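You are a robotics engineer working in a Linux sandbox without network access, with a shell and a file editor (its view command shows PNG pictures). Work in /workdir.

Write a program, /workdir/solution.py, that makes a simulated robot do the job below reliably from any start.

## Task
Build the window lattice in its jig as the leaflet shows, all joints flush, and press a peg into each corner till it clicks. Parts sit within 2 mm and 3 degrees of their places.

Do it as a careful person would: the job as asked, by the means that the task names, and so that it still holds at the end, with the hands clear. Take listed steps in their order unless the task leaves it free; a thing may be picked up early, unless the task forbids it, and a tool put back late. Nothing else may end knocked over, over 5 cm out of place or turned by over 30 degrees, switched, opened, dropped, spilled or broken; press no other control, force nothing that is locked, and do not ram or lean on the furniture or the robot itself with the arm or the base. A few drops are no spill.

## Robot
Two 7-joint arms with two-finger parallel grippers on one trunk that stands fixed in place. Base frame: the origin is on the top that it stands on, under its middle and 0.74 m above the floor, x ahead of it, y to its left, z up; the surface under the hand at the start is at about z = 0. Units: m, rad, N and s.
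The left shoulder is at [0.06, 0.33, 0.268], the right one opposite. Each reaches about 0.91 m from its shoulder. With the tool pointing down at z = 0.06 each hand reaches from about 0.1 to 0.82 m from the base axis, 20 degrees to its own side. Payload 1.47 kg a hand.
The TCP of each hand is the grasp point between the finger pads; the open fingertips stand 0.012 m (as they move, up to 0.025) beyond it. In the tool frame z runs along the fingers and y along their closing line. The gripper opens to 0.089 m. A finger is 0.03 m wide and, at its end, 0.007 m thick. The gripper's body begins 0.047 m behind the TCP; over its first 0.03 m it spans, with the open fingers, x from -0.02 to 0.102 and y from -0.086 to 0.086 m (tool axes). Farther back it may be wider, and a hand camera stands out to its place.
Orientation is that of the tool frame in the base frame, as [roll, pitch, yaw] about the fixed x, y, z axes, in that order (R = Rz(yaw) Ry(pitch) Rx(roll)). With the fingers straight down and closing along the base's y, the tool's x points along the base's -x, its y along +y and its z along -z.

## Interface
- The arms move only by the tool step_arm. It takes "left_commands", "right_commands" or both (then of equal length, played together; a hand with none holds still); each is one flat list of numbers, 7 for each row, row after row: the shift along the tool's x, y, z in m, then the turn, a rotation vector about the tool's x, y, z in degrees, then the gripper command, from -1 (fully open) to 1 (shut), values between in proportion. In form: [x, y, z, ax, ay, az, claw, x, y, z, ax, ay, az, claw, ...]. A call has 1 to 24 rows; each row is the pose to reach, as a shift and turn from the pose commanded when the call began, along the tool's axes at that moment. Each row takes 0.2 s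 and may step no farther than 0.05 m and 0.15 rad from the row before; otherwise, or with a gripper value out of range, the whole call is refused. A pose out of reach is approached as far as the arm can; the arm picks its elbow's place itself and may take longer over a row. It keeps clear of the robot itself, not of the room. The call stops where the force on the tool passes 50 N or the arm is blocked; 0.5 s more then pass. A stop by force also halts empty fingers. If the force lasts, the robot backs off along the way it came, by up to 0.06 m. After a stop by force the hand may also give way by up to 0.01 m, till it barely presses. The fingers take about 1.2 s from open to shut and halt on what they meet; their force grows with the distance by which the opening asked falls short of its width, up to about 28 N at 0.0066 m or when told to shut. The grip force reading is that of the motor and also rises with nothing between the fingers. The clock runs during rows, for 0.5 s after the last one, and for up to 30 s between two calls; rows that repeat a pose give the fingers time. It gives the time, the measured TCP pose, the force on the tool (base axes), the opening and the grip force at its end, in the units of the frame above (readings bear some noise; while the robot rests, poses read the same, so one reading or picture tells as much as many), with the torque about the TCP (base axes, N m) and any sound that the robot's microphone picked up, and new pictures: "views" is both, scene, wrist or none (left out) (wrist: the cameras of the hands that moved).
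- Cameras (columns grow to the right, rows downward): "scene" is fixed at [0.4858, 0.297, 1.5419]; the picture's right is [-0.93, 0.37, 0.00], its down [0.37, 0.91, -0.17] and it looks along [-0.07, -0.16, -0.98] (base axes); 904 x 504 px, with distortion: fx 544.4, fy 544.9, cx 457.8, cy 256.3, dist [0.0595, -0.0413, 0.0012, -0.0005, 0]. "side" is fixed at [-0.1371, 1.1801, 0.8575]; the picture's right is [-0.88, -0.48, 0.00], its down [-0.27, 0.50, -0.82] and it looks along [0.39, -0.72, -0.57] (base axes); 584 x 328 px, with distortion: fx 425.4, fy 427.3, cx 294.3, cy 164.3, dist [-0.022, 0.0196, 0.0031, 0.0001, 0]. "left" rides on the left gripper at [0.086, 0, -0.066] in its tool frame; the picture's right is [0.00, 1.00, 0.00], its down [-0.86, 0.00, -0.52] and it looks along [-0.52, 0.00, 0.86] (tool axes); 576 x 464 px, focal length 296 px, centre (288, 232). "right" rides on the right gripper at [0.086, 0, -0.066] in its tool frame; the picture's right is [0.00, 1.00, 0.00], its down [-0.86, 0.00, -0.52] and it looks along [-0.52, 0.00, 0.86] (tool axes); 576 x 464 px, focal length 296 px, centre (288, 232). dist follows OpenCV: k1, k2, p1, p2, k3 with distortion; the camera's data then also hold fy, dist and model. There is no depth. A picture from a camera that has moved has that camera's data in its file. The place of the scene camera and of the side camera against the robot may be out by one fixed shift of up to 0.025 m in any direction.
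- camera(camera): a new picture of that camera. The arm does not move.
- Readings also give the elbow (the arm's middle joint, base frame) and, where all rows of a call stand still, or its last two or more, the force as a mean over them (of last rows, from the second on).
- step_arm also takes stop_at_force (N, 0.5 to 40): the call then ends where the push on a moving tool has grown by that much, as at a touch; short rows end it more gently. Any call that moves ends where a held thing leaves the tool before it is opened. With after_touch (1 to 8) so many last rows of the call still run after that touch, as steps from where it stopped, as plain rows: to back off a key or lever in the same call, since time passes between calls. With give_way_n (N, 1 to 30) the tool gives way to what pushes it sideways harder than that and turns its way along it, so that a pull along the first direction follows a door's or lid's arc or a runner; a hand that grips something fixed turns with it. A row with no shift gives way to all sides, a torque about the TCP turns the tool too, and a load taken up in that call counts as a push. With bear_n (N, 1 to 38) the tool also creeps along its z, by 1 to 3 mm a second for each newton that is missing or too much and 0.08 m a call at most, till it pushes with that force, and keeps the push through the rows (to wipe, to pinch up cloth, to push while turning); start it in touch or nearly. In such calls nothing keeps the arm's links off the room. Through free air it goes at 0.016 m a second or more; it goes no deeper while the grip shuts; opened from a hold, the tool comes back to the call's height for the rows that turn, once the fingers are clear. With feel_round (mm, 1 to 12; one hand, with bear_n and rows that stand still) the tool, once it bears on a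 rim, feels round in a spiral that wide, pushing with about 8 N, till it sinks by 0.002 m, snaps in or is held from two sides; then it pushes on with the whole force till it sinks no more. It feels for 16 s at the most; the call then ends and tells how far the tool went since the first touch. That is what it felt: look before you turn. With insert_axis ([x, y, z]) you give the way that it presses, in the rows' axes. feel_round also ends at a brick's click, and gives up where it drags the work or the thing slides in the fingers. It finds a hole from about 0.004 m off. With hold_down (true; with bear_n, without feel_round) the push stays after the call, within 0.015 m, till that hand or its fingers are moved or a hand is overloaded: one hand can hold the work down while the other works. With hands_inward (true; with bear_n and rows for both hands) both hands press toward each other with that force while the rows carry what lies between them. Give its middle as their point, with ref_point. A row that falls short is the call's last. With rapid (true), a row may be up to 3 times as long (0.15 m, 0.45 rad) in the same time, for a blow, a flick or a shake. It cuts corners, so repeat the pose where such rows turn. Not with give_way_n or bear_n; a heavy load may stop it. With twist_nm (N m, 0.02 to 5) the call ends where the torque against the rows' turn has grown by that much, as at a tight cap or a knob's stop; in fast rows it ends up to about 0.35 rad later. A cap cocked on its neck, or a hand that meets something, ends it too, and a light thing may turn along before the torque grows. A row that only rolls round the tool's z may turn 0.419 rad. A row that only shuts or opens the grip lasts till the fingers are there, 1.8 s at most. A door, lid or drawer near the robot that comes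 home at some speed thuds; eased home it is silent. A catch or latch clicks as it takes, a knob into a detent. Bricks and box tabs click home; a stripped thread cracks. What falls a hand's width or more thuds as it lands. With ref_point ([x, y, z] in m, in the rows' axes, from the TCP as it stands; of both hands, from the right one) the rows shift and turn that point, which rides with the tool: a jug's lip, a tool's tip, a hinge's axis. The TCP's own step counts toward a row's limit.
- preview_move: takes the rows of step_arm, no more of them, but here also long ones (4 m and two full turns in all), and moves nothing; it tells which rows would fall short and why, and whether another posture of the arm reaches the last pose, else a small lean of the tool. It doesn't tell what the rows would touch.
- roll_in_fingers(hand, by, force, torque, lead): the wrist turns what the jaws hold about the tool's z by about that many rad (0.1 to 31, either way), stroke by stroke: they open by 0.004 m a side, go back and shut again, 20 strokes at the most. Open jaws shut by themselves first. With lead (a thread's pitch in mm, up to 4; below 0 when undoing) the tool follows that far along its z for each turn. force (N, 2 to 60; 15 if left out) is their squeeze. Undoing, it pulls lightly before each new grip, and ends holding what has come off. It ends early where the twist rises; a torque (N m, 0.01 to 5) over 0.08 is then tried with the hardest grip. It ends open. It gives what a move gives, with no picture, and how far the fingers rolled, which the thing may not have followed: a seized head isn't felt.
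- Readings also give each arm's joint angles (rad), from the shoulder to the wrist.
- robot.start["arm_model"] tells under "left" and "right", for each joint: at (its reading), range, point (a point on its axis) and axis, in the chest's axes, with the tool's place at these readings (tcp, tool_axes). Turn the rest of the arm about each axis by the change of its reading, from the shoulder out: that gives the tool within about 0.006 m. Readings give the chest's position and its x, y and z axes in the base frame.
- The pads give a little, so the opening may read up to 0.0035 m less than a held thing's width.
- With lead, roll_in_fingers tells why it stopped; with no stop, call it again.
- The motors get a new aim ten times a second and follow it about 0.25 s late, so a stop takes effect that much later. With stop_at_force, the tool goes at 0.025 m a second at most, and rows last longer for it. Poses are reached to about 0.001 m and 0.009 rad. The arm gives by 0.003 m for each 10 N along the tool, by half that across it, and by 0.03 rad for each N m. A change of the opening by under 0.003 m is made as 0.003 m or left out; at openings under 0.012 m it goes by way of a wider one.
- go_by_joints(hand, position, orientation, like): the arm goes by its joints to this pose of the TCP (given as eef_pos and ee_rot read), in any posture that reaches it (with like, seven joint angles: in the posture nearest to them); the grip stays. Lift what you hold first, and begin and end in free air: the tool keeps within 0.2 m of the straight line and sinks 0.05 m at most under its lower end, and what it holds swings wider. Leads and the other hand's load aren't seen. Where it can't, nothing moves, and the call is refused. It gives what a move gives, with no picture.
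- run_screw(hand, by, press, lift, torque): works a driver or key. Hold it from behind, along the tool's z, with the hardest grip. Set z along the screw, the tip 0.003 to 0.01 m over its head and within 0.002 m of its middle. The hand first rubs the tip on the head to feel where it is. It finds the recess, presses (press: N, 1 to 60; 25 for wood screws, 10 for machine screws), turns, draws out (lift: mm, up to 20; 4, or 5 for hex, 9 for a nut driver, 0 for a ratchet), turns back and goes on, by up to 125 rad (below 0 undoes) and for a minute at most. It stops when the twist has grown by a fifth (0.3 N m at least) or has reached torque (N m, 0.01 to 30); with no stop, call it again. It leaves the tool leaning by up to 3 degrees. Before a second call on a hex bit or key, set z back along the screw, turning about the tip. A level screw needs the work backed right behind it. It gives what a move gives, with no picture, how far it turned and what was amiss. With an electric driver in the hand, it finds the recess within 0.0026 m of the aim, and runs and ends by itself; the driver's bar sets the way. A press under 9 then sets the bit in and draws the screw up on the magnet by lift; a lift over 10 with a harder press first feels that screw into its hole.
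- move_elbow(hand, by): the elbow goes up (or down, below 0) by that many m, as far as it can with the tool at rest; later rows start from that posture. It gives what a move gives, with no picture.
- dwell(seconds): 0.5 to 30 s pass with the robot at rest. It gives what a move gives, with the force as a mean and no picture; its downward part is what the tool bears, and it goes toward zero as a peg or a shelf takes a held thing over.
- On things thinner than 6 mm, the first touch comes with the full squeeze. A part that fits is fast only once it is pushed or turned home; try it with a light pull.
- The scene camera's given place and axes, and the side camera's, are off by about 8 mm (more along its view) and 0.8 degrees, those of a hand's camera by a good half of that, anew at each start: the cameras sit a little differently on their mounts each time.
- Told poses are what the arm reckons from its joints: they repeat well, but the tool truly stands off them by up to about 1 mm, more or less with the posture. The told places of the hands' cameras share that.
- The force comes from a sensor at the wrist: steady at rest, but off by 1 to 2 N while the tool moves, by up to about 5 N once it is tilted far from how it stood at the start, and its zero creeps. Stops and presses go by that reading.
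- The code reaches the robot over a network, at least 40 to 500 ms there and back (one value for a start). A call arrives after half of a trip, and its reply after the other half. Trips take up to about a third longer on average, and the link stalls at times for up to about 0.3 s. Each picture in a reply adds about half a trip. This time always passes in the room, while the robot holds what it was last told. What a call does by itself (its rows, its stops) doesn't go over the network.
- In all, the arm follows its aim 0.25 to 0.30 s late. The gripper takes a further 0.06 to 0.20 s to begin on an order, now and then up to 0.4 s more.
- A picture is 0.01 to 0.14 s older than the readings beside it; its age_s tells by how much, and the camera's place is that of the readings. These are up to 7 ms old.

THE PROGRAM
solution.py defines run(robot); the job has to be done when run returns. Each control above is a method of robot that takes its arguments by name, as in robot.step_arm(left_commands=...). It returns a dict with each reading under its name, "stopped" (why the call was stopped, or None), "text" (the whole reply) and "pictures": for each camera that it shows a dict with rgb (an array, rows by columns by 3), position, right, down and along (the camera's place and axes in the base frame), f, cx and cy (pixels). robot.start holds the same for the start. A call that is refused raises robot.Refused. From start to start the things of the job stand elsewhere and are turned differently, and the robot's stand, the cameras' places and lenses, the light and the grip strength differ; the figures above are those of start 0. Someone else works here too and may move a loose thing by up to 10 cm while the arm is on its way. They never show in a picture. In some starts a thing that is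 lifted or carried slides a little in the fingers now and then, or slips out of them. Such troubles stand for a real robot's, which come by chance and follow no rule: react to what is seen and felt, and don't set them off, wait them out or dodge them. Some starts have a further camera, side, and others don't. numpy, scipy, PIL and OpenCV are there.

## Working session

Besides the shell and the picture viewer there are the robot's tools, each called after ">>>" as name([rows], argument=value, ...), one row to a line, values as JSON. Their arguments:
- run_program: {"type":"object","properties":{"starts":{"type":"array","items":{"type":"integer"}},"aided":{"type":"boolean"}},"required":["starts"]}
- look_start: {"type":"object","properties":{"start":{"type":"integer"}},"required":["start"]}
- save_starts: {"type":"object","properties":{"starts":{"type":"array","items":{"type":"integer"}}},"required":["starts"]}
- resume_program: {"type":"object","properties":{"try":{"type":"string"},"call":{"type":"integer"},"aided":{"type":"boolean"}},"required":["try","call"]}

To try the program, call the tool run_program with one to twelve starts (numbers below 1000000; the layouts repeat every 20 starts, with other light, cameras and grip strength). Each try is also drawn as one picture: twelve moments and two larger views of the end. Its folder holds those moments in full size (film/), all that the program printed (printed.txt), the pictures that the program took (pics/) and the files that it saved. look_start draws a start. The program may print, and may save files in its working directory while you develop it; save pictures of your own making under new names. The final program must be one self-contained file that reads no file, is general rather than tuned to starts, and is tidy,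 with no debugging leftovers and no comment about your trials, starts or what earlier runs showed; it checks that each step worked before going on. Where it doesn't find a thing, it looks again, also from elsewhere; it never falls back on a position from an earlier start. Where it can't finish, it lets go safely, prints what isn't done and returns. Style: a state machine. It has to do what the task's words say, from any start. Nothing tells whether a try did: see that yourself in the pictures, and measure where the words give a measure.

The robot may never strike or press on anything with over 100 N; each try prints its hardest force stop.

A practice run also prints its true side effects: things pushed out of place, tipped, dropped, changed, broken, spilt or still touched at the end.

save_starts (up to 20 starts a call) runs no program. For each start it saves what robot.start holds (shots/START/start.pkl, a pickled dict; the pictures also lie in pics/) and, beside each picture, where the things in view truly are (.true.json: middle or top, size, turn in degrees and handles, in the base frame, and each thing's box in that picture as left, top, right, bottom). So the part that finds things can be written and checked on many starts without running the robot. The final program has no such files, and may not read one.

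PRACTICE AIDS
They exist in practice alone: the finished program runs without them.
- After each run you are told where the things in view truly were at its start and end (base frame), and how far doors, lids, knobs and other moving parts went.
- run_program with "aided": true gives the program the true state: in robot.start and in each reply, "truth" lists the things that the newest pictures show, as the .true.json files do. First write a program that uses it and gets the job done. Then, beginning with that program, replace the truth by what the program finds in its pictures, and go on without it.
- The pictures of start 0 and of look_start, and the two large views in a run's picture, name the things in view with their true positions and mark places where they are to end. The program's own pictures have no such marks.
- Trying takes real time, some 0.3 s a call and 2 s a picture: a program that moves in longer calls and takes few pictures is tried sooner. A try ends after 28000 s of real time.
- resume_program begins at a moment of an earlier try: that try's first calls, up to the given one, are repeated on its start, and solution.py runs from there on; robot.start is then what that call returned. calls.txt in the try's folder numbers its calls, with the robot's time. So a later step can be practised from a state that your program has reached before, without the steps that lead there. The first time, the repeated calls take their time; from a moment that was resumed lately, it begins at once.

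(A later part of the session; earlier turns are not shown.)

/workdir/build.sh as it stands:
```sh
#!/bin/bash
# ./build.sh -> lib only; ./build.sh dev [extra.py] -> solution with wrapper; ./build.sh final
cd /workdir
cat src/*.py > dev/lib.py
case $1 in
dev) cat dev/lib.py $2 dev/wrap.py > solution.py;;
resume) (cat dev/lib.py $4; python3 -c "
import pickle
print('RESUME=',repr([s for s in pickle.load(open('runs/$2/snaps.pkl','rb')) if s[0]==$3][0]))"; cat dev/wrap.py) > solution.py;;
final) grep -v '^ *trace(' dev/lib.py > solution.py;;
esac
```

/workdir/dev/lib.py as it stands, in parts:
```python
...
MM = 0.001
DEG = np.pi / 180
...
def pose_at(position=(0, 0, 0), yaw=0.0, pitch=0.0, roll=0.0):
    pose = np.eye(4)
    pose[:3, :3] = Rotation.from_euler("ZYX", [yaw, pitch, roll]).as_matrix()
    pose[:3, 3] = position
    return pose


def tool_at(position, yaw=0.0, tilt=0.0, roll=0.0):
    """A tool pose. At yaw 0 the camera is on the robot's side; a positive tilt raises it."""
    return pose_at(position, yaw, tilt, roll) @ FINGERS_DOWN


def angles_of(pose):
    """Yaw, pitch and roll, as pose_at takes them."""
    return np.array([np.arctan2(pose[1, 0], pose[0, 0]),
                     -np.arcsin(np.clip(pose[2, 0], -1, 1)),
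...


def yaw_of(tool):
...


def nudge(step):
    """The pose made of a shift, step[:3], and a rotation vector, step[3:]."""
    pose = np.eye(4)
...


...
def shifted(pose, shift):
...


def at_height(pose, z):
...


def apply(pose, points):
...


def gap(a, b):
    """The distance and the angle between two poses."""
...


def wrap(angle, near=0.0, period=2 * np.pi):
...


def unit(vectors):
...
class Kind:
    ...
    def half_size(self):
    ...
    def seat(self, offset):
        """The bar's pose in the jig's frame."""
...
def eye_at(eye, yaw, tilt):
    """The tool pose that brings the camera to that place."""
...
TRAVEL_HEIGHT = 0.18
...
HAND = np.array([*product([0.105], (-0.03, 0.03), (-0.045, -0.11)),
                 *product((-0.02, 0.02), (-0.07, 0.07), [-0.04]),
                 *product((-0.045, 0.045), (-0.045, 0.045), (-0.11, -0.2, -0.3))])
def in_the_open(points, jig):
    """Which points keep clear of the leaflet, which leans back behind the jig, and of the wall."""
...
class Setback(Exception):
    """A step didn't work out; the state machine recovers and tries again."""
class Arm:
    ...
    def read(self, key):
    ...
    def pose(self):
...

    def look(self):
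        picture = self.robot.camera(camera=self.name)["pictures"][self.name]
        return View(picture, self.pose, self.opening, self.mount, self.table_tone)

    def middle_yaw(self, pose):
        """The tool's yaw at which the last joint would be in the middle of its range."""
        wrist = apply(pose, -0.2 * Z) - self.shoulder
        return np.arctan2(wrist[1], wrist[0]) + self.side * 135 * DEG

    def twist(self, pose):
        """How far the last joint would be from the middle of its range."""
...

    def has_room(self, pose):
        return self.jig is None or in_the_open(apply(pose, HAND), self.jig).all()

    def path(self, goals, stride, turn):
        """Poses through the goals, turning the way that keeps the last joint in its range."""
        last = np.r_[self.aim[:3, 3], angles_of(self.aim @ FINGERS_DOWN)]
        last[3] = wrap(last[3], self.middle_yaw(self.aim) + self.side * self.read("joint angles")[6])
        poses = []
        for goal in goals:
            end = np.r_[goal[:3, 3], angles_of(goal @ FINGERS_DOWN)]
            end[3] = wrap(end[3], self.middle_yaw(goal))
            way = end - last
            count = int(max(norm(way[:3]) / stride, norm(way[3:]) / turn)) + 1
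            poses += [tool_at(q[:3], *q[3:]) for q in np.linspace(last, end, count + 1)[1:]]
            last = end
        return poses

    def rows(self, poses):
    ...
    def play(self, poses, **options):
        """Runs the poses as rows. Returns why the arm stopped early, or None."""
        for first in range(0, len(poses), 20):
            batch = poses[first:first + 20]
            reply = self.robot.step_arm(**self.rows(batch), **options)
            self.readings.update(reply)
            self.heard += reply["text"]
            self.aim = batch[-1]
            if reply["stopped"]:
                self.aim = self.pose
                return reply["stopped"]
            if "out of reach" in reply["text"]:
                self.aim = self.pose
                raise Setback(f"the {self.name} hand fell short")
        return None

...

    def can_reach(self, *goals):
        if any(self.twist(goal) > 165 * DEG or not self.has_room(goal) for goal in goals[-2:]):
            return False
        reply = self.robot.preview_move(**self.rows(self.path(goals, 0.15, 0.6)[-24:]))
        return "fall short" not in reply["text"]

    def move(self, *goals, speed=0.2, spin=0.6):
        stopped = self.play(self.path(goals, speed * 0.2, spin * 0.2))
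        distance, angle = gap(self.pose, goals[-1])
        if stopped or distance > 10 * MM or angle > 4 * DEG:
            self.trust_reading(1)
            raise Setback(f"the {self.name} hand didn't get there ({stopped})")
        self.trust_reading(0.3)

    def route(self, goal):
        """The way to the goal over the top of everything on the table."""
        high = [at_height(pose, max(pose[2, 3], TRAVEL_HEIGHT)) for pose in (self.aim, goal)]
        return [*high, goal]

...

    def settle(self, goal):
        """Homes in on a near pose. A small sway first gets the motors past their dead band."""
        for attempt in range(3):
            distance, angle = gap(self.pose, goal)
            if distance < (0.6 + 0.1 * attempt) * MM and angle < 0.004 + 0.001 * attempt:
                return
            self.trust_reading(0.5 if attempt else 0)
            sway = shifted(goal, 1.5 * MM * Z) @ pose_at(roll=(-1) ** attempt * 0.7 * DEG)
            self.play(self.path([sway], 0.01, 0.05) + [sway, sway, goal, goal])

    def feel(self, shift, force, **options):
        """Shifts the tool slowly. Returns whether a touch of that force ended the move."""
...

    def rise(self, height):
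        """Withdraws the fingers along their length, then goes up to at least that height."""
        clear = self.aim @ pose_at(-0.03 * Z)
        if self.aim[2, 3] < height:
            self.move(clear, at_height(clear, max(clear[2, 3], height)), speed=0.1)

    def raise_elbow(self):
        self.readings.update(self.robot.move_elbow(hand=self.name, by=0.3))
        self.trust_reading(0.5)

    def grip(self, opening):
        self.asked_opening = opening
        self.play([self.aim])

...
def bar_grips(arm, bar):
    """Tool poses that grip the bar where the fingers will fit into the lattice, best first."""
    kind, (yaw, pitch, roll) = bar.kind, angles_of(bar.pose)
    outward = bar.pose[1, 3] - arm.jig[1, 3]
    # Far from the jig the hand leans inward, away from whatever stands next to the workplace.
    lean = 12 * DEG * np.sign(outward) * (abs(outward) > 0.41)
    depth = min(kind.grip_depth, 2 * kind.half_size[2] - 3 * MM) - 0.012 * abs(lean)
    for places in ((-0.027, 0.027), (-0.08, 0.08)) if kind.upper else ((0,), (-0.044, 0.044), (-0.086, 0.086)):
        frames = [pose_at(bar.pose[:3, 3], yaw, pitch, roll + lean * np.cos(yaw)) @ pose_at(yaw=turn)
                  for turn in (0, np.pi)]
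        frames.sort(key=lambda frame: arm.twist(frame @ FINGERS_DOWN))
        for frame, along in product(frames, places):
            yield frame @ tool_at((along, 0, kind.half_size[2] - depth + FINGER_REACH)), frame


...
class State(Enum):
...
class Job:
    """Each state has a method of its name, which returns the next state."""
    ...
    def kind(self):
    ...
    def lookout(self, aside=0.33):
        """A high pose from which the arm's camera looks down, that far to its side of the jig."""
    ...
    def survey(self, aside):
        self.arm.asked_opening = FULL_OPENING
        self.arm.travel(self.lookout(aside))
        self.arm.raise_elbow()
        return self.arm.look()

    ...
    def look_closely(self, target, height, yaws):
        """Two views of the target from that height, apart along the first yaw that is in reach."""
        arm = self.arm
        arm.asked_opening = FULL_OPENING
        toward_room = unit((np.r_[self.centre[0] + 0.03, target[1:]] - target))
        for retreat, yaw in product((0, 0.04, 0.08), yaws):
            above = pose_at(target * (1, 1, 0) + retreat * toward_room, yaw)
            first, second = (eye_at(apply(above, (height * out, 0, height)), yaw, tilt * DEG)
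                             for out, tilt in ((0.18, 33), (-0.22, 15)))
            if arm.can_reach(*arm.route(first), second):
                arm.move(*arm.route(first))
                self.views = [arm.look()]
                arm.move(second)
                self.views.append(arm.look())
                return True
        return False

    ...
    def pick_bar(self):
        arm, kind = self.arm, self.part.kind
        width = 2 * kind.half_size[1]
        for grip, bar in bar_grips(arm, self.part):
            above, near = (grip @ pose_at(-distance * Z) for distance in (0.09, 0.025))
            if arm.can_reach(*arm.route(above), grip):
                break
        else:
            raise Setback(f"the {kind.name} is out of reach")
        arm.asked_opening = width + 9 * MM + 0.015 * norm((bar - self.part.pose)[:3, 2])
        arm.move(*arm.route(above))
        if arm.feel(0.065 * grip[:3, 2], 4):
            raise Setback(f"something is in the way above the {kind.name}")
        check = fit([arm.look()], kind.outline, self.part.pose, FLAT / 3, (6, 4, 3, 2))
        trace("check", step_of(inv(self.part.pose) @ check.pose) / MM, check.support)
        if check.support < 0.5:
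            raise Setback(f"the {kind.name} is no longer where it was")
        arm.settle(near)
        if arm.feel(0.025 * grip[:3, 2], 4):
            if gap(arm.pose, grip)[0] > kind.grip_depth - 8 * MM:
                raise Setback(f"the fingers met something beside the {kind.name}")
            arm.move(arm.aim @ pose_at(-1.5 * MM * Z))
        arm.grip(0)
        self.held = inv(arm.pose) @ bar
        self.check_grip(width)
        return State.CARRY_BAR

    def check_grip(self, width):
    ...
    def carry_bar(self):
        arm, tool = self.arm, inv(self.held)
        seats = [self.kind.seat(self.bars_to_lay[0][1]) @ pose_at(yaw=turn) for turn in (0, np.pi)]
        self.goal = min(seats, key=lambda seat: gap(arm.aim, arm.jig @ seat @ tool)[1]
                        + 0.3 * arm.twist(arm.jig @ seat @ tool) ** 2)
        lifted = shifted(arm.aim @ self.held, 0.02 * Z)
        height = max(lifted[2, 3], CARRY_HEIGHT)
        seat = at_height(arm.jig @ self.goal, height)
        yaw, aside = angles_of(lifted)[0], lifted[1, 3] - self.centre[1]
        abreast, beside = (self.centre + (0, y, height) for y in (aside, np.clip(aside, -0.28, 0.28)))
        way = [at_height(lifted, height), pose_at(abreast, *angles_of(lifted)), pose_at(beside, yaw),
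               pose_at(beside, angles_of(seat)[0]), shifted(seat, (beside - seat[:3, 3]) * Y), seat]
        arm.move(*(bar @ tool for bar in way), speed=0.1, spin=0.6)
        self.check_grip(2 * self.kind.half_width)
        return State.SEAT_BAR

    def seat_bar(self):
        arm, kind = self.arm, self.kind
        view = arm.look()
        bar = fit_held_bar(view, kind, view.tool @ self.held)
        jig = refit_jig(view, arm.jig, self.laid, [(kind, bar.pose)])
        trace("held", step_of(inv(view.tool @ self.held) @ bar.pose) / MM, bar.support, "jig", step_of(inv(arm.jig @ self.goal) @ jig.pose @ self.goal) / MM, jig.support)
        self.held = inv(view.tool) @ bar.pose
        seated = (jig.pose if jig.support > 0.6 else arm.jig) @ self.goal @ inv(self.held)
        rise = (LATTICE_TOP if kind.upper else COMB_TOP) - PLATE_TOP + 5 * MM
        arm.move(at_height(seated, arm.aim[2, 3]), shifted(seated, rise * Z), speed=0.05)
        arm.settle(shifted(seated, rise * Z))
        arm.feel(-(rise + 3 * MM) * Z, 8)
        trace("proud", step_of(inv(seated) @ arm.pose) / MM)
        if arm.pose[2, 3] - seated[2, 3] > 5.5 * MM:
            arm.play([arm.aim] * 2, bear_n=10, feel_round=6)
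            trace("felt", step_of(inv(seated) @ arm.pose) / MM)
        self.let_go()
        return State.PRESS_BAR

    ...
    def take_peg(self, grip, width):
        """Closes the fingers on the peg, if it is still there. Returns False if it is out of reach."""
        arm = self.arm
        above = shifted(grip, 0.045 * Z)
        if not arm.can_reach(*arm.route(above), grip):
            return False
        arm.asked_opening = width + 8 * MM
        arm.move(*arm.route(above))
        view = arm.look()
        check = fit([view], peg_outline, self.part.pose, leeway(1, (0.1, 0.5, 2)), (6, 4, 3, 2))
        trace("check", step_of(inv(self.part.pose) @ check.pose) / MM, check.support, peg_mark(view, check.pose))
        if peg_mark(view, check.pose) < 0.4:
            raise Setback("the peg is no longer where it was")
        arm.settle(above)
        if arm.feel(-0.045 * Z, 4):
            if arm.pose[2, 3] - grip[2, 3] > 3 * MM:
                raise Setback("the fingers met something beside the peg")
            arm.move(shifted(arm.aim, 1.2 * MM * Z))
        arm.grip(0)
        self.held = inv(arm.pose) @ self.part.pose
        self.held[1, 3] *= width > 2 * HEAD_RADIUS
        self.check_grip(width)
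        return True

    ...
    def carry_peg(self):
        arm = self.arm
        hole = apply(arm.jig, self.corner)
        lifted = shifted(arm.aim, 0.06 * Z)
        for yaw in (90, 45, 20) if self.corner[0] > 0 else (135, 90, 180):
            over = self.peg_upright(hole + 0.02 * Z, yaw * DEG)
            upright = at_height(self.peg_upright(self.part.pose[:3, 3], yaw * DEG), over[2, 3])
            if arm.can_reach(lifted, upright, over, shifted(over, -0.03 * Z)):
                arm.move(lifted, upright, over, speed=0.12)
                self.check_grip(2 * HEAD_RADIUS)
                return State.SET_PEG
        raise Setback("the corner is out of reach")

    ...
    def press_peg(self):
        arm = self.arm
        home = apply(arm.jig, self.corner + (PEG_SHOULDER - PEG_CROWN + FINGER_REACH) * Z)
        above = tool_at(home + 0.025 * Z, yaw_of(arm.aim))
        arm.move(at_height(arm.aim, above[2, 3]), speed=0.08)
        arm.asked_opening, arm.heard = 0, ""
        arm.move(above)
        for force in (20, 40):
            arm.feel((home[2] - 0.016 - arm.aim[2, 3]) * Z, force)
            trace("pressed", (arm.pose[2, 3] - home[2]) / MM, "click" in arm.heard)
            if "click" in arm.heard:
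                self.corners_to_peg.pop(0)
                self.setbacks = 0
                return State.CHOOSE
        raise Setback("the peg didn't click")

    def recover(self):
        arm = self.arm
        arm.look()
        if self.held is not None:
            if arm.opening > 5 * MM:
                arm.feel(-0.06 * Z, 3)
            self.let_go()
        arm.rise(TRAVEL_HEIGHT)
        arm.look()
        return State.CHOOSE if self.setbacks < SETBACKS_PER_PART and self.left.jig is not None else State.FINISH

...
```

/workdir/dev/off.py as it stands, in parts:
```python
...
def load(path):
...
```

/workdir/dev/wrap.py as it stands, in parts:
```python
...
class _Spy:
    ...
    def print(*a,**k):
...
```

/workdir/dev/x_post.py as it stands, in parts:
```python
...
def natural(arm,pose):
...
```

```bash
cd /workdir
sed -n '52,135p' runs/012_start9/trace.txt | sed 's/stops so far[^N]*N//' | cut -c1-290
```

```text
  .. survey [326.03 265.07   9.67] 0.78/0 [152.3  189.43  12.74] 0.92/0 [ 30.76 185.39  13.24] 0.29/2
45 can_reach<look_closely<find_bar preview_move  left hand would fall short: row 3, 4, 5 (row 3: the arm would meet the robot's body; short by 0.092 m and 0.07 rad; another posture of the arm reaches the last pose)
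46 can_reach<look_closely<find_bar preview_move  every row is in reach
47 move<look_closely<find_bar l 71.0 [207.8, 184.9, 227.1] [-40.1, 30.1, 0.2] F [0.8, 0.5, 0.4] [-0.08, 0.07, 0.07] w 0.0888 0.0 q [0.9, -0.4, -0.1, 2.5, -0.0, 1.7, -3.1]  
48 move<look_closely<find_bar l 73.3 [155.6, 103.7, 172.5] [-87.6, 33.1, -0.0] F [-0.1, 0.0, 0.0] [0.01, -0.02, 0.01] w 0.0888 0.0 q [2.4, -0.4, -1.0, 2.4, -0.3, 1.6, -3.1]  
49 look<look_closely<find_bar camera left view 11
50 move<look_closely<find_bar l 75.0 [152.2, 184.1, 188.1] [-87.6, 14.3, 0.4] F [-0.1, 0.2, -0.3] [-0.01, -0.01, 0.0] w 0.0888 0.0 q [2.1, -1.2, -0.7, 2.8, -0.6, 1.7, -2.8]  
51 look<look_closely<find_bar camera left view 12
  .. fine [151.41 189.52   9.2 ] [ 2.16 -0.04  0.08] 0.88 0
  .. STATE PICK_BAR @51
52 can_reach<pick_bar preview_move  left hand would fall short: row 6 (row 6: joint 2, 4 at its end (1 is at the shoulder); short by 0.023 m and 0.0 rad; another posture of the arm reaches the last pose)
53 can_reach<pick_bar preview_move  left hand would fall short: row 7, 8, 9, 10, 11 (row 7: joint 2, 7 at its end (1 is at the shoulder); short by 0.002 m and 1.745 rad; another posture of the arm reaches the last pose)
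54 can_reach<pick_bar preview_move  left hand would fall short: row 3, 4, 5, 6 (row 3: the arm would meet the robot's body; short by 0.013 m and 0.471 rad; no clear posture reaches the last pose from here; it does with the tool turned by [-0.017, 0.262, 0.0] rad about the base axes)
55 can_reach<pick_bar preview_move  every row is in reach
56 move<pick_bar l 81.2 [194.9, 191.5, 118.3] [2.0, 0.3, 0.1] F [-0.3, 0.1, -0.1] [-0.01, -0.04, 0.01] w 0.0312 0.1 q [1.4, -1.2, -0.7, 3.1, -0.7, 1.2, -1.8]  
57 feel<pick_bar l 85.4 [195.0, 191.6, 53.1] [1.9, 0.2, -0.0] F [-0.1, 0.1, 0.0] [-0.02, -0.02, 0.0] w 0.0312 0.1 q [1.4, -0.9, -0.9, 3.1, -0.9, 0.9, -1.8] {'stop_at_force': 4} 
58 look<pick_bar camera left view 13
  .. check [ 1.31 -0.76  0.18 -0.   -0.79  0.3 ] 0.87
59 settle<pick_bar l 87.5 [195.0, 191.6, 52.9] [1.9, 0.1, -0.0] F [-0.3, 0.1, -0.1] [-0.02, -0.05, 0.01] w 0.0312 0.0 q [1.3, -0.9, -0.9, 3.1, -0.9, 0.9, -1.8]  
60 settle<pick_bar l 89.2 [194.9, 191.5, 52.9] [1.9, 0.1, 0.5] F [-0.2, 0.1, 0.0] [-0.01, -0.03, 0.01] w 0.0312 0.1 q [1.4, -0.9, -0.9, 3.1, -0.9, 0.9, -1.8]  
61 settle<pick_bar l 91.0 [195.5, 191.4, 53.1] [2.1, -0.3, 0.0] F [-0.1, 0.0, -0.1] [0.0, -0.02, 0.01] w 0.0312 0.0 q [1.3, -0.9, -0.9, 3.1, -0.9, 0.9, -1.8]  
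62 feel<pick_bar l 93.4 [195.7, 191.2, 29.1] [2.1, -0.2, -0.1] F [-0.2, -0.1, 0.1] [0.01, -0.03, 0.0] w 0.0312 0.1 q [1.4, -0.7, -1.0, 3.1, -1.0, 0.7, -1.7] {'stop_at_force': 4}  stopped in row 7 (left hand): the force on the tool passed its limit at 50 N (the readings are from after the s
63 move<pick_bar l 94.3 [195.5, 191.3, 30.4] [2.1, -0.3, 0.0] F [-0.1, 0.0, -0.1] [0.0, -0.02, 0.0] w 0.0312 0.1 q [1.4, -0.7, -1.0, 3.1, -1.0, 0.7, -1.7]  
64 grip<pick_bar l 95.9 [195.4, 191.3, 30.4] [2.0, -0.2, 0.0] F [-0.2, 0.0, -0.1] [-0.01, -0.07, 0.0] w 0.0221 27.8 q [1.4, -0.7, -1.0, 3.1, -1.0, 0.7, -1.7]  
  .. STATE CARRY_BAR @64
65 move<carry_bar l 100.6 [367.5, 89.1, 83.5] [-0.4, -0.3, 0.0] F [0.1, 0.1, -0.4] [-0.01, -0.01, -0.01] w 0.0221 27.5 q [2.2, -0.5, -1.6, 2.5, -0.7, 0.8, -2.0]  
66 move<carry_bar l 103.3 [366.3, -90.9, 83.6] [-0.5, -0.3, 0.0] F [-0.3, 0.1, -0.7] [-0.01, -0.07, 0.01] w 0.0221 28.1 q [3.1, -0.8, -2.0, 2.0, -0.8, 1.0, -1.6]  
  .. STATE SEAT_BAR @66
67 look<seat_bar camera left view 14
  .. held [ 0.65 -0.15  1.   -0.19  1.55 -0.47] 1.0 jig [ 0.05 -0.23  0.03 -0.02 -0.06  0.42] 0.63
68 move<seat_bar l 105.4 [366.1, -90.2, 57.2] [-0.0, -0.3, -0.0] F [-0.1, -0.1, -0.6] [0.02, -0.04, 0.01] w 0.0221 27.9 q [3.1, -0.8, -2.0, 2.0, -1.0, 1.0, -1.6]  
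69 settle<seat_bar l 107.1 [365.9, -90.4, 56.5] [0.0, -0.5, -0.3] F [-0.1, 0.1, -0.6] [-0.01, -0.04, 0.0] w 0.0221 27.9 q [3.1, -0.8, -2.0, 2.0, -1.0, 1.0, -1.6]  
70 settle<seat_bar l 108.9 [365.7, -90.4, 56.7] [-0.0, -0.4, 0.0] F [-0.2, 0.1, -0.6] [-0.01, -0.06, 0.01] w 0.0221 27.5 q [3.1, -0.9, -2.0, 2.0, -1.0, 1.0, -1.6]  
71 feel<seat_bar l 110.6 [366.0, -90.3, 41.9] [0.0, -0.3, -0.0] F [0.0, 0.6, 2.4] [0.03, 0.02, -0.01] w 0.0221 27.9 q [3.1, -0.9, -2.0, 2.0, -1.0, 1.0, -1.5] {'stop_at_force': 8} 
  .. proud [-0.15 -0.24  1.43 -0.14  0.07 -2.53]
72 grip<let_go<seat_bar l 112.0 [366.0, -90.1, 40.3] [-0.1, -0.3, -0.0] F [-0.4, 0.0, 0.1] [-0.01, -0.06, 0.01] w 0.0293 0.1 q [3.1, -0.9, -2.0, 2.0, -1.0, 1.0, -1.5]  
  .. STATE PRESS_BAR @72
73 move<rise<press_bar l 113.3 [365.6, -89.9, 78.5] [-0.1, -0.3, -0.0] F [-0.1, 0.0, -0.1] [0.0, -0.02, 0.0] w 0.0293 0.0 q [3.0, -0.9, -1.9, 2.0, -1.0, 1.1, -1.6]  
74 move<press_bar l 114.4 [403.6, -90.6, 84.1] [-0.3, 0.2, -0.1] F [-0.5, 0.2, 0.3] [-0.03, -0.05, 0.0] w 0.0 17.9 q [3.0, -0.9, -1.9, 1.9, -1.0, 1.1, -1.7]  
75 feel<press_bar l 117.1 [404.7, -90.4, 58.1] [-0.2, 0.1, -0.1] F [-0.6, 0.6, 1.2] [0.01, -0.05, 0.02] w 0.0 20.6 q [3.0, -0.9, -2.0, 1.9, -1.0, 1.1, -1.6] {'stop_at_force': 15}  stopped in row 9 (left hand): force
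  .. pressed -0.5
76 move<press_bar l 119.0 [240.4, -90.1, 83.7] [-0.1, -0.1, -0.1] F [-0.1, 0.1, -0.2] [0.0, -0.01, 0.01] w 0.0 20.6 q [3.0, -0.8, -1.7, 2.2, -0.9, 1.0, -1.3]  
77 feel<press_bar l 121.7 [240.5, -90.6, 58.3] [-0.2, -0.0, -0.1] F [-0.6, 2.7, 6.8] [0.04, 0.0, -0.04] w 0.0 21.0 q [3.1, -0.8, -1.8, 2.2, -1.0, 1.0, -1.3] {'stop_at_force': 15}  stopped in row 9 (left hand): force
  .. pressed -0.3
  .. STATE CHOOSE @77
  .. STATE FIND_BAR @77
78 can_reach<travel<survey<find_bar preview_move  every row is in reach
79 move<travel<survey<find_bar l 126.7 [349.5, 405.0, 356.7] [90.0, 21.9, -0.2] F [-0.2, -0.1, -0.2] [-0.01, -0.04, 0.02] w 0.0888 0.1 q [1.3, -1.4, -0.8, 2.1, -0.6, 1.9, -0.9]  
80 raise_elbow<survey<find_bar l 128.8 [350.2, 404.5, 356.1] [89.9, 21.9, -0.1] F [-0.3, 0.1, -0.1] [-0.02, -0.04, 0.03] w 0.0888 0.1 q [-0.0, -0.5, -0.4, 2.2, 0.2, 1.6, -1.9] {'hand': 'left', 'by': 0.3} left hand out of reach, approached as far as the arm can: row 1 
81 look<survey<find_bar camera left view 15
  .. survey [326.58 264.75   9.77] 0.84/0
82 can_reach<look_closely<find_bar preview_move  every row is in reach
83 move<look_closely<find_bar l 132.3 [328.8, 350.7, 172.7] [88.3, 33.0, 0.2] F [-0.5, 0.1, -0.1] [-0.01, -0.04, 0.05] w 0.0888 0.1 q [0.0, -0.5, -0.5, 2.7, 0.3, 1.2, -2.1]  
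84 look<look_closely<find_bar camera left view 16
85 move<look_closely<find_bar l 134.0 [326.1, 269.7, 188.6] [88.4, 14.6, 0.1] F [-0.3, 0.0, -0.1] [-0.01, -0.03, 0.03] w 0.0888 0.1 q [0.1, -0.7, -0.1, 2.8, 0.3, 1.1, -1.7]  
86 look<look_closely<find_bar camera left view 17
  .. fine [327.09 264.84   9.78] [-1.83  0.04  0.04] 0.77 0
  .. STATE PICK_BAR @86
87 can_reach<pick_bar preview_move  every row is in reach
88 move<pick_bar l 139.8 [326.1, 264.1, 118.4] [178.2, -0.3, 0.2] F [-0.4, 0.2, -0.5] [-0.03, -0.04, 0.01] w 0.0307 0.0 q [-0.3, -0.6, 0.6, 2.8, 0.4, 0.9, -0.1]  
89 feel<pick_bar l 144.0 [327.0, 263.9, 53.6] [178.1, -0.2, 0.2] F [-0.3, 0.0, 0.2] [0.0, -0.04, 0.02] w 0.0307 0.1 q [-0.3, -0.3, 0.7, 2.9, 0.4, 0.5, -0.1] {'stop_at_force': 4} 
90 look<pick_bar camera left view 18
  .. check [-0.27  0.26  0.16 -0.    0.63  0.84] 0.9
91 settle<pick_bar l 146.0 [327.6, 264.6, 53.6] [178.1, -0.2, 0.0] F [-0.3, 0.0, 0.0] [-0.01, -0.04, 0.01] w 0.0307 0.0 q [-0.3, -0.3, 0.7, 2.9, 0.4, 0.5, -0.1]  
92 feel<pick_bar l 148.1 [327.8, 264.8, 28.9] [178.2, -0.2, 0.0] F [-0.2, 0.1, -0.1] [-0.02, -0.03, 0.01] w 0.0307 0.1 q [-0.4, -0.2, 0.7, 2.9, 0.4, 0.4, -0.1] {'stop_at_force': 4} 
93 grip<pick_bar l 149.7 [327.6, 264.9, 28.9] [178.2, -0.2, 0.0] F [0.1, 0.4, 0.2] [-0.02, -0.25, 0.05] w 0.0221 27.6 q [-0.4, -0.2, 0.7, 2.9, 0.4, 0.4, -0.1]  
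  .. STATE CARRY_BAR @93
94 move<carry_bar l 153.2 [322.4, 129.4, 81.8] [179.8, -0.2, 0.2] F [-0.4, -0.1, -0.5] [0.0, -0.06, 0.0] w 0.0221 28.1 q [-0.3, -0.3, 1.0, 2.7, 0.5, 0.7, 0.3]  
  .. STATE SEAT_BAR @94
95 look<seat_bar camera left view 19
  .. held [ 0.65 -0.    0.14 -0.03  0.33  2.91] 0.87 jig [ 0.29  0.66  0.03  0.01 -0.08  2.91] 0.73
96 move<seat_bar l 155.3 [323.7, 129.0, 55.4] [179.8, -0.2, 0.4] F [-0.1, 0.0, -0.4] [-0.01, -0.01, 0.01] w 0.0221 27.9 q [-0.4, -0.2, 1.1, 2.7, 0.4, 0.5, 0.4]  
97 settle<seat_bar l 157.1 [323.5, 129.4, 55.3] [-179.9, -0.2, 0.1] F [-0.1, 0.2, -0.6] [-0.03, -0.02, 0.02] w 0.0221 28.2 q [-0.4, -0.2, 1.1, 2.7, 0.4, 0.5, 0.4]  
98 feel<seat_bar l 158.6 [323.7, 129.4, 48.5] [180.0, -0.2, 0.1] F [-0.3, 0.3, -0.8] [0.01, -0.06, -0.04] w 0.0221 27.7 q [-0.4, -0.2, 1.1, 2.7, 0.3, 0.5, 0.4] {'stop_at_force': 8}  stopped in row 4 (left hand): force
  .. proud [ 0.44 -0.13 -6.44 -0.24  0.65  1.21]
99 seat_bar l 169.7 [323.9, 129.7, 38.0] [-179.9, -1.8, 0.2] F [0.4, -0.4, -1.0] [-0.04, -0.11, 0.06] w 0.0221 27.6 q [-0.5, -0.1, 1.2, 2.7, 0.2, 0.5, 0.5] {'bear_n': 10, 'feel_round': 6} the left tool went since the first touch: [0.0002, 0.0006, -0.0062]  stopped in row 2 (left hand): the
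  .. felt [  0.67  -0.45   4.06  -2.26 -28.35  -0.86]
100 grip<let_go<seat_bar l 171.3 [323.9, 129.7, 37.9] [-179.9, -1.9, 0.2] F [-0.3, 0.1, -0.1] [-0.02, -0.03, 0.02] w 0.0293 0.1 q [-0.5, -0.1, 1.2, 2.7, 0.2, 0.5, 0.5]  
  .. STATE PRESS_BAR @100
101 move<rise<press_bar l 172.7 [324.9, 130.0, 79.0] [-179.9, -1.8, 0.3] F [-0.3, 0.1, -0.1] [-0.02, -0.04, 0.02] w 0.0293 0.1 q [-0.4, -0.3, 1.0, 2.7, 0.5, 0.7, 0.3]  
102 move<press_bar l 174.4 [240.3, 130.4, 83.7] [180.0, -0.3, 0.2] F [-0.1, 0.0, 0.1] [-0.01, -0.01, 0.02] w 0.0 21.4 q [0.0, -0.7, 0.9, 2.9, 0.7, 0.8, 0.3]  
103 feel<press_bar l 176.9 [241.0, 129.5, 58.5] [-179.9, -0.4, 0.2] F [0.1, -0.1, 0.4] [-0.03, -0.04, 0.02] w 0.0 20.8 q [-0.0, -0.5, 1.0, 2.9, 0.8, 0.7, 0.3] {'stop_at_force': 15}  stopped in row 9 (left hand): force
  .. pressed -0.1
104 move<press_bar l 178.9 [405.2, 130.0, 84.1] [180.0, -0.2, -0.1] F [-0.3, 0.3, 0.1] [-0.06, -0.05, 0.02] w 0.0 20.8 q [-0.7, 0.0, 1.2, 2.5, -0.1, 0.6, 0.6]  
```

```bash
cd /workdir && python3 - <<'E'
import re
p='src/e_arm.py'; s=open(p).read()
def rep(a,b):
    global s
    assert s.count(a)==1,(s.count(a),a)
    s=s.replace(a,b)
def between(a,b,new):
    global s
    i=s.index(a); j=s.index(b,i); s=s[:i]+new+s[j:]
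rep("return np.arctan2(wrist[1], wrist[0]) + self.side * 135 * DEG","return np.arctan2(wrist[1], wrist[0]) + np.pi")
between("    def has_room","    def path",'''    def tool_for(self, joints):
        """The tool's pose at these joint angles."""
        model = self.model
        tool = pose_at(model["tcp"])
        tool[:3, :3] = np.transpose(model["tool_axes"])
        for angle, zero, point, axis in reversed(list(zip(joints, model["at"], model["point"], model["axis"]))):
            tool = nudge([*point, *np.multiply(axis, angle - zero)]) @ shifted(tool, np.negative(point))
        return shifted(tool, self.chest)

    def posture(self, pose):
        """The joint angles that come nearest to the pose with the elbow upright."""
        middle = self.middle_yaw(pose)
        guess = [self.side * (np.pi - middle), 0, 0, 2.2, 0, 1.2, self.side * wrap(yaw_of(pose) - middle)]
        return least_squares(lambda q: np.append(self.tool_for(q) - pose, q[2]), guess, max_nfev=15).x

    def suits(self, pose):
        """Whether the hand has room at that pose, and the arm is likely to reach it."""
        if self.jig is not None and not in_the_open(apply(pose, HAND), self.jig).all():
            return False
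        joints = self.posture(pose)
        excess = joints - np.clip(joints, *np.transpose(self.model["range"]))
        return (self.twist(pose) < 170 * DEG and abs(excess).max() < 0.12
                and gap(self.tool_for(joints), pose)[0] < MM)

''')
rep('''            end[3] = wrap(end[3], self.middle_yaw(goal))
''','''            middle = self.middle_yaw(goal)
            end[3] = wrap(end[3], np.clip(last[3], middle - 15 * DEG, middle + 15 * DEG))
''')
between("    def can_reach","    def move",'''    def can_reach(self, *goals):
        reply = self.robot.preview_move(**self.rows(self.path(goals, 0.1, 0.6)[-24:]))
        return "fall short" not in reply["text"]

''')
between("    def route","    def settle",'''    def swing(self, goal):
        """Goes by the joints to a pose in free air. Returns False if there is no way."""
        try:
            reply = self.robot.go_by_joints(
                hand=self.name, position=(goal[:3, 3] + self.height_error * Z).tolist(),
                orientation=angles_of(goal)[::-1].tolist(), like=self.posture(goal).tolist())
        except self.robot.Refused:
            return False
        self.readings.update(reply)
        self.aim = self.pose if reply["stopped"] else goal
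        if reply["stopped"]:
            raise Setback(f"the {self.name} hand didn't get there ({reply['stopped']})")
        return True

    def approach(self, goal, *later):
        """Goes to the goal over the top of everything, if it and the later poses are in reach."""
        if not all(self.suits(pose) for pose in (goal, *later)):
            return False
        self.rise(TRAVEL_HEIGHT)
        if not (self.swing(at_height(goal, max(goal[2, 3], TRAVEL_HEIGHT))) and self.can_reach(goal, *later)):
            return False
        self.move(goal)
        return True

    def travel(self, goal):
        if not self.approach(goal):
            raise Setback(f"out of the {self.name} hand's reach")

    def straighten(self):
        """Brings the elbow back up if it has had to lean aside."""
        if abs(self.read("joint angles")[2]) > 0.9:
            self.move(at_height(self.aim, max(self.aim[2, 3], 0.14)), speed=0.1)
            self.swing(self.aim)

''')
between("    def raise_elbow","    def grip","")
rep("if self.aim[2, 3] < height:","if self.aim[2, 3] < height - 0.01:")
rep('''    def rise(''','''    def press(self, force, done):
        """Pushes down ever harder, yielding sideways, until done() or until that force is reached."""
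        rest = self.force
        for _ in range(16):
            push = self.force - rest
            if done() or push[2] > force:
                return
            inward = unit((self.shoulder - self.aim[:3, 3]) * (1, 1, 0))
            goal = shifted(self.aim, (0.2 * push * (1, 1, 0) + inward - 3 * Z) * MM)
            self.play(self.path([goal], 2 * MM, 0.05))

    def rise(''')
open(p,'w').write(s)

p='src/g_job.py'; s=open(p).read()
rep("        self.arm.raise_elbow()\n","")
rep('''            if arm.can_reach(*arm.route(first), second):
                arm.move(*arm.route(first))
''','''            if arm.approach(first, second):
''')
between("        for grip, bar in bar_grips","        if arm.feel(0.065",'''        for grip, bar in bar_grips(arm, self.part):
            above, near = (grip @ pose_at(-distance * Z) for distance in (0.09, 0.025))
            arm.asked_opening = width + 9 * MM + 0.015 * norm((bar - self.part.pose)[:3, 2])
            if arm.approach(above, grip):
                break
        else:
            raise Setback(f"the {kind.name} is out of reach")
''')
between("        way = [at_height(lifted, height)","        self.check_grip(2 * self.kind",'''        way_out = [at_height(lifted, height), pose_at(abreast, *angles_of(lifted)), pose_at(beside, yaw)]
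        way_in = [pose_at(beside, angles_of(seat)[0]), shifted(seat, (beside - seat[:3, 3]) * Y), seat]
        arm.move(*(bar @ tool for bar in way_out), speed=0.1)
        arm.straighten()
        arm.move(*(bar @ tool for bar in way_in), speed=0.1)
''')
rep("bear_n=10, feel_round=6","bear_n=8, feel_round=6")
rep('''        if not arm.can_reach(*arm.route(above), grip):
            return False
        arm.asked_opening = width + 8 * MM
        arm.move(*arm.route(above))
''','''        arm.asked_opening = width + 8 * MM
        if not arm.approach(above, grip):
            return False
''')
rep("            if arm.can_reach(lifted, upright, over, shifted(over, -0.03 * Z)):","            if arm.suits(over) and arm.can_reach(lifted, upright, over, shifted(over, -0.03 * Z)):")
between("        for force in (20, 40):","    def recover",'''        arm.feel(-0.03 * Z, 4)
        trace("touched", (arm.pose[2, 3] - home[2]) / MM)
        arm.press(41, arm.heard_click)
        trace("pressed", (arm.pose[2, 3] - home[2]) / MM, arm.heard_click())
        if not arm.heard_click():
            raise Setback("the peg didn't click")
        self.corners_to_peg.pop(0)
        self.setbacks = 0
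        return State.CHOOSE

''')
open(p,'w').write(s)
p='src/e_arm.py'; s=open(p).read()
rep('''    def look(self):''','''    def heard_click(self):
        return any(line.startswith("heard") and ("snap" in line or "click" in line)
                   for line in self.heard.splitlines())

    def look(self):''')
rep('self.heard += reply["text"]','self.heard += reply["text"] + "\\n"')
open(p,'w').write(s)
p='src/f_grips.py'; s=open(p).read()
rep("        frames = [pose_at(bar.pose[:3, 3], yaw,","        frames = [pose_at(middle, yaw,")
rep("    outward = bar","    middle = np.r_[bar.pose[:2, 3], max(bar.pose[2, 3], kind.half_size[2])]\n    outward = bar")
open(p,'w').write(s)
E
cat > dev/ed.py <<'E'
class F:
    def __init__(s,p): s.p='/workdir/'+p; s.s=open(s.p).read()
    def rep(s,a,b):
        assert s.s.count(a)==1,(s.s.count(a),a)
        s.s=s.s.replace(a,b); s.save()
    def between(s,a,b,new):
        i=s.s.index(a); j=s.s.index(b,i) if b else len(s.s); s.s=s.s[:i]+new+s.s[j:]; s.save()
    def save(s): open(s.p,'w').write(s.s)
E
grep -n "route\|has_room" src/*.py; ./build.sh dev; python3 - <<'E'
import sys,pickle,time; sys.path.insert(0,'/workdir/dev')
from lib import *
np.set_printoptions(suppress=True,precision=2,linewidth=200)
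class R: start=pickle.load(open('/workdir/shots/0/start.pkl','rb'))
j=Job(R); 
for c in ((0.323,-0.13),(0.373,0.07),(0.323,0.07),(0.373,-0.13)):
  j.centre=np.array([*c,0])
  for a in (j.left,j.right):
    j.arm=a; a.jig=pose_at(j.centre)
    t=time.time(); print(c,a.name,[a.suits(j.lookout(x)) for x in (.05,.08,.33,.48)],round(time.time()-t,3),end=' ')
    for yaw, tilt, aside in ((0, 20, 0.05), (90, 20, 0), (180, 15, 0.09), (180, 15, -0.09)):
        yaw, tilt = a.side * yaw * DEG, tilt * DEG
        print(a.suits(eye_at(apply(pose_at(j.centre, yaw), (-0.05, a.side * aside, 0.3)), yaw, tilt)),end=' ')
    print()
a=j.left; a.jig=None
for p in ((0.195,0.191,0.028),(0.152,0.189,0.028),(0.2,0.49,0.026),(0.2,0.46,0.026),(0.2,0.4,0.026)): print(p,a.posture(tool_at(p,np.pi)))
print(a.posture(tool_at((0.4,0.21,0.03),90*DEG,57*DEG)),a.posture(tool_at((0.47,-0.25,0.07),45*DEG,-33*DEG)))
E
```

```text
(0.323, -0.13) left [np.True_, np.True_, np.True_, np.True_] 0.03 True True True True 
(0.323, -0.13) right [np.True_, np.True_, np.True_, np.True_] 0.026 True True True True 
(0.373, 0.07) left [np.True_, np.True_, np.True_, np.True_] 0.032 True True True True 
(0.373, 0.07) right [np.True_, np.True_, np.True_, np.True_] 0.025 True True True True 
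(0.323, 0.07) left [np.True_, np.True_, np.True_, np.True_] 0.025 True True True True 
(0.323, 0.07) right [np.True_, np.True_, np.True_, np.True_] 0.025 True True True True 
(0.373, -0.13) left [np.True_, np.True_, np.True_, np.True_] 0.025 True True True True 
(0.373, -0.13) right [np.True_, np.True_, np.True_, np.True_] 0.025 True True True True 
(0.195, 0.191, 0.028) [ 0.8  -0.53 -0.    3.21 -0.    0.46  0.8 ]
(0.152, 0.189, 0.028) [ 0.99 -0.74 -0.    3.31 -0.    0.58  0.99]
(0.2, 0.49, 0.026) [-0.85 -0.41  0.    3.15  0.    0.4  -0.85]
(0.2, 0.46, 0.026) [-0.75 -0.54 -0.    3.23 -0.    0.45 -0.75]
(0.2, 0.4, 0.026) [-0.46 -0.86  0.    3.35 -0.    0.65 -0.46]
[-0.15  0.33 -0.    2.52  1.24  1.07 -2.8 ] [ 1.14  1.36 -0.    0.39 -0.54  1.6  -1.18]
```

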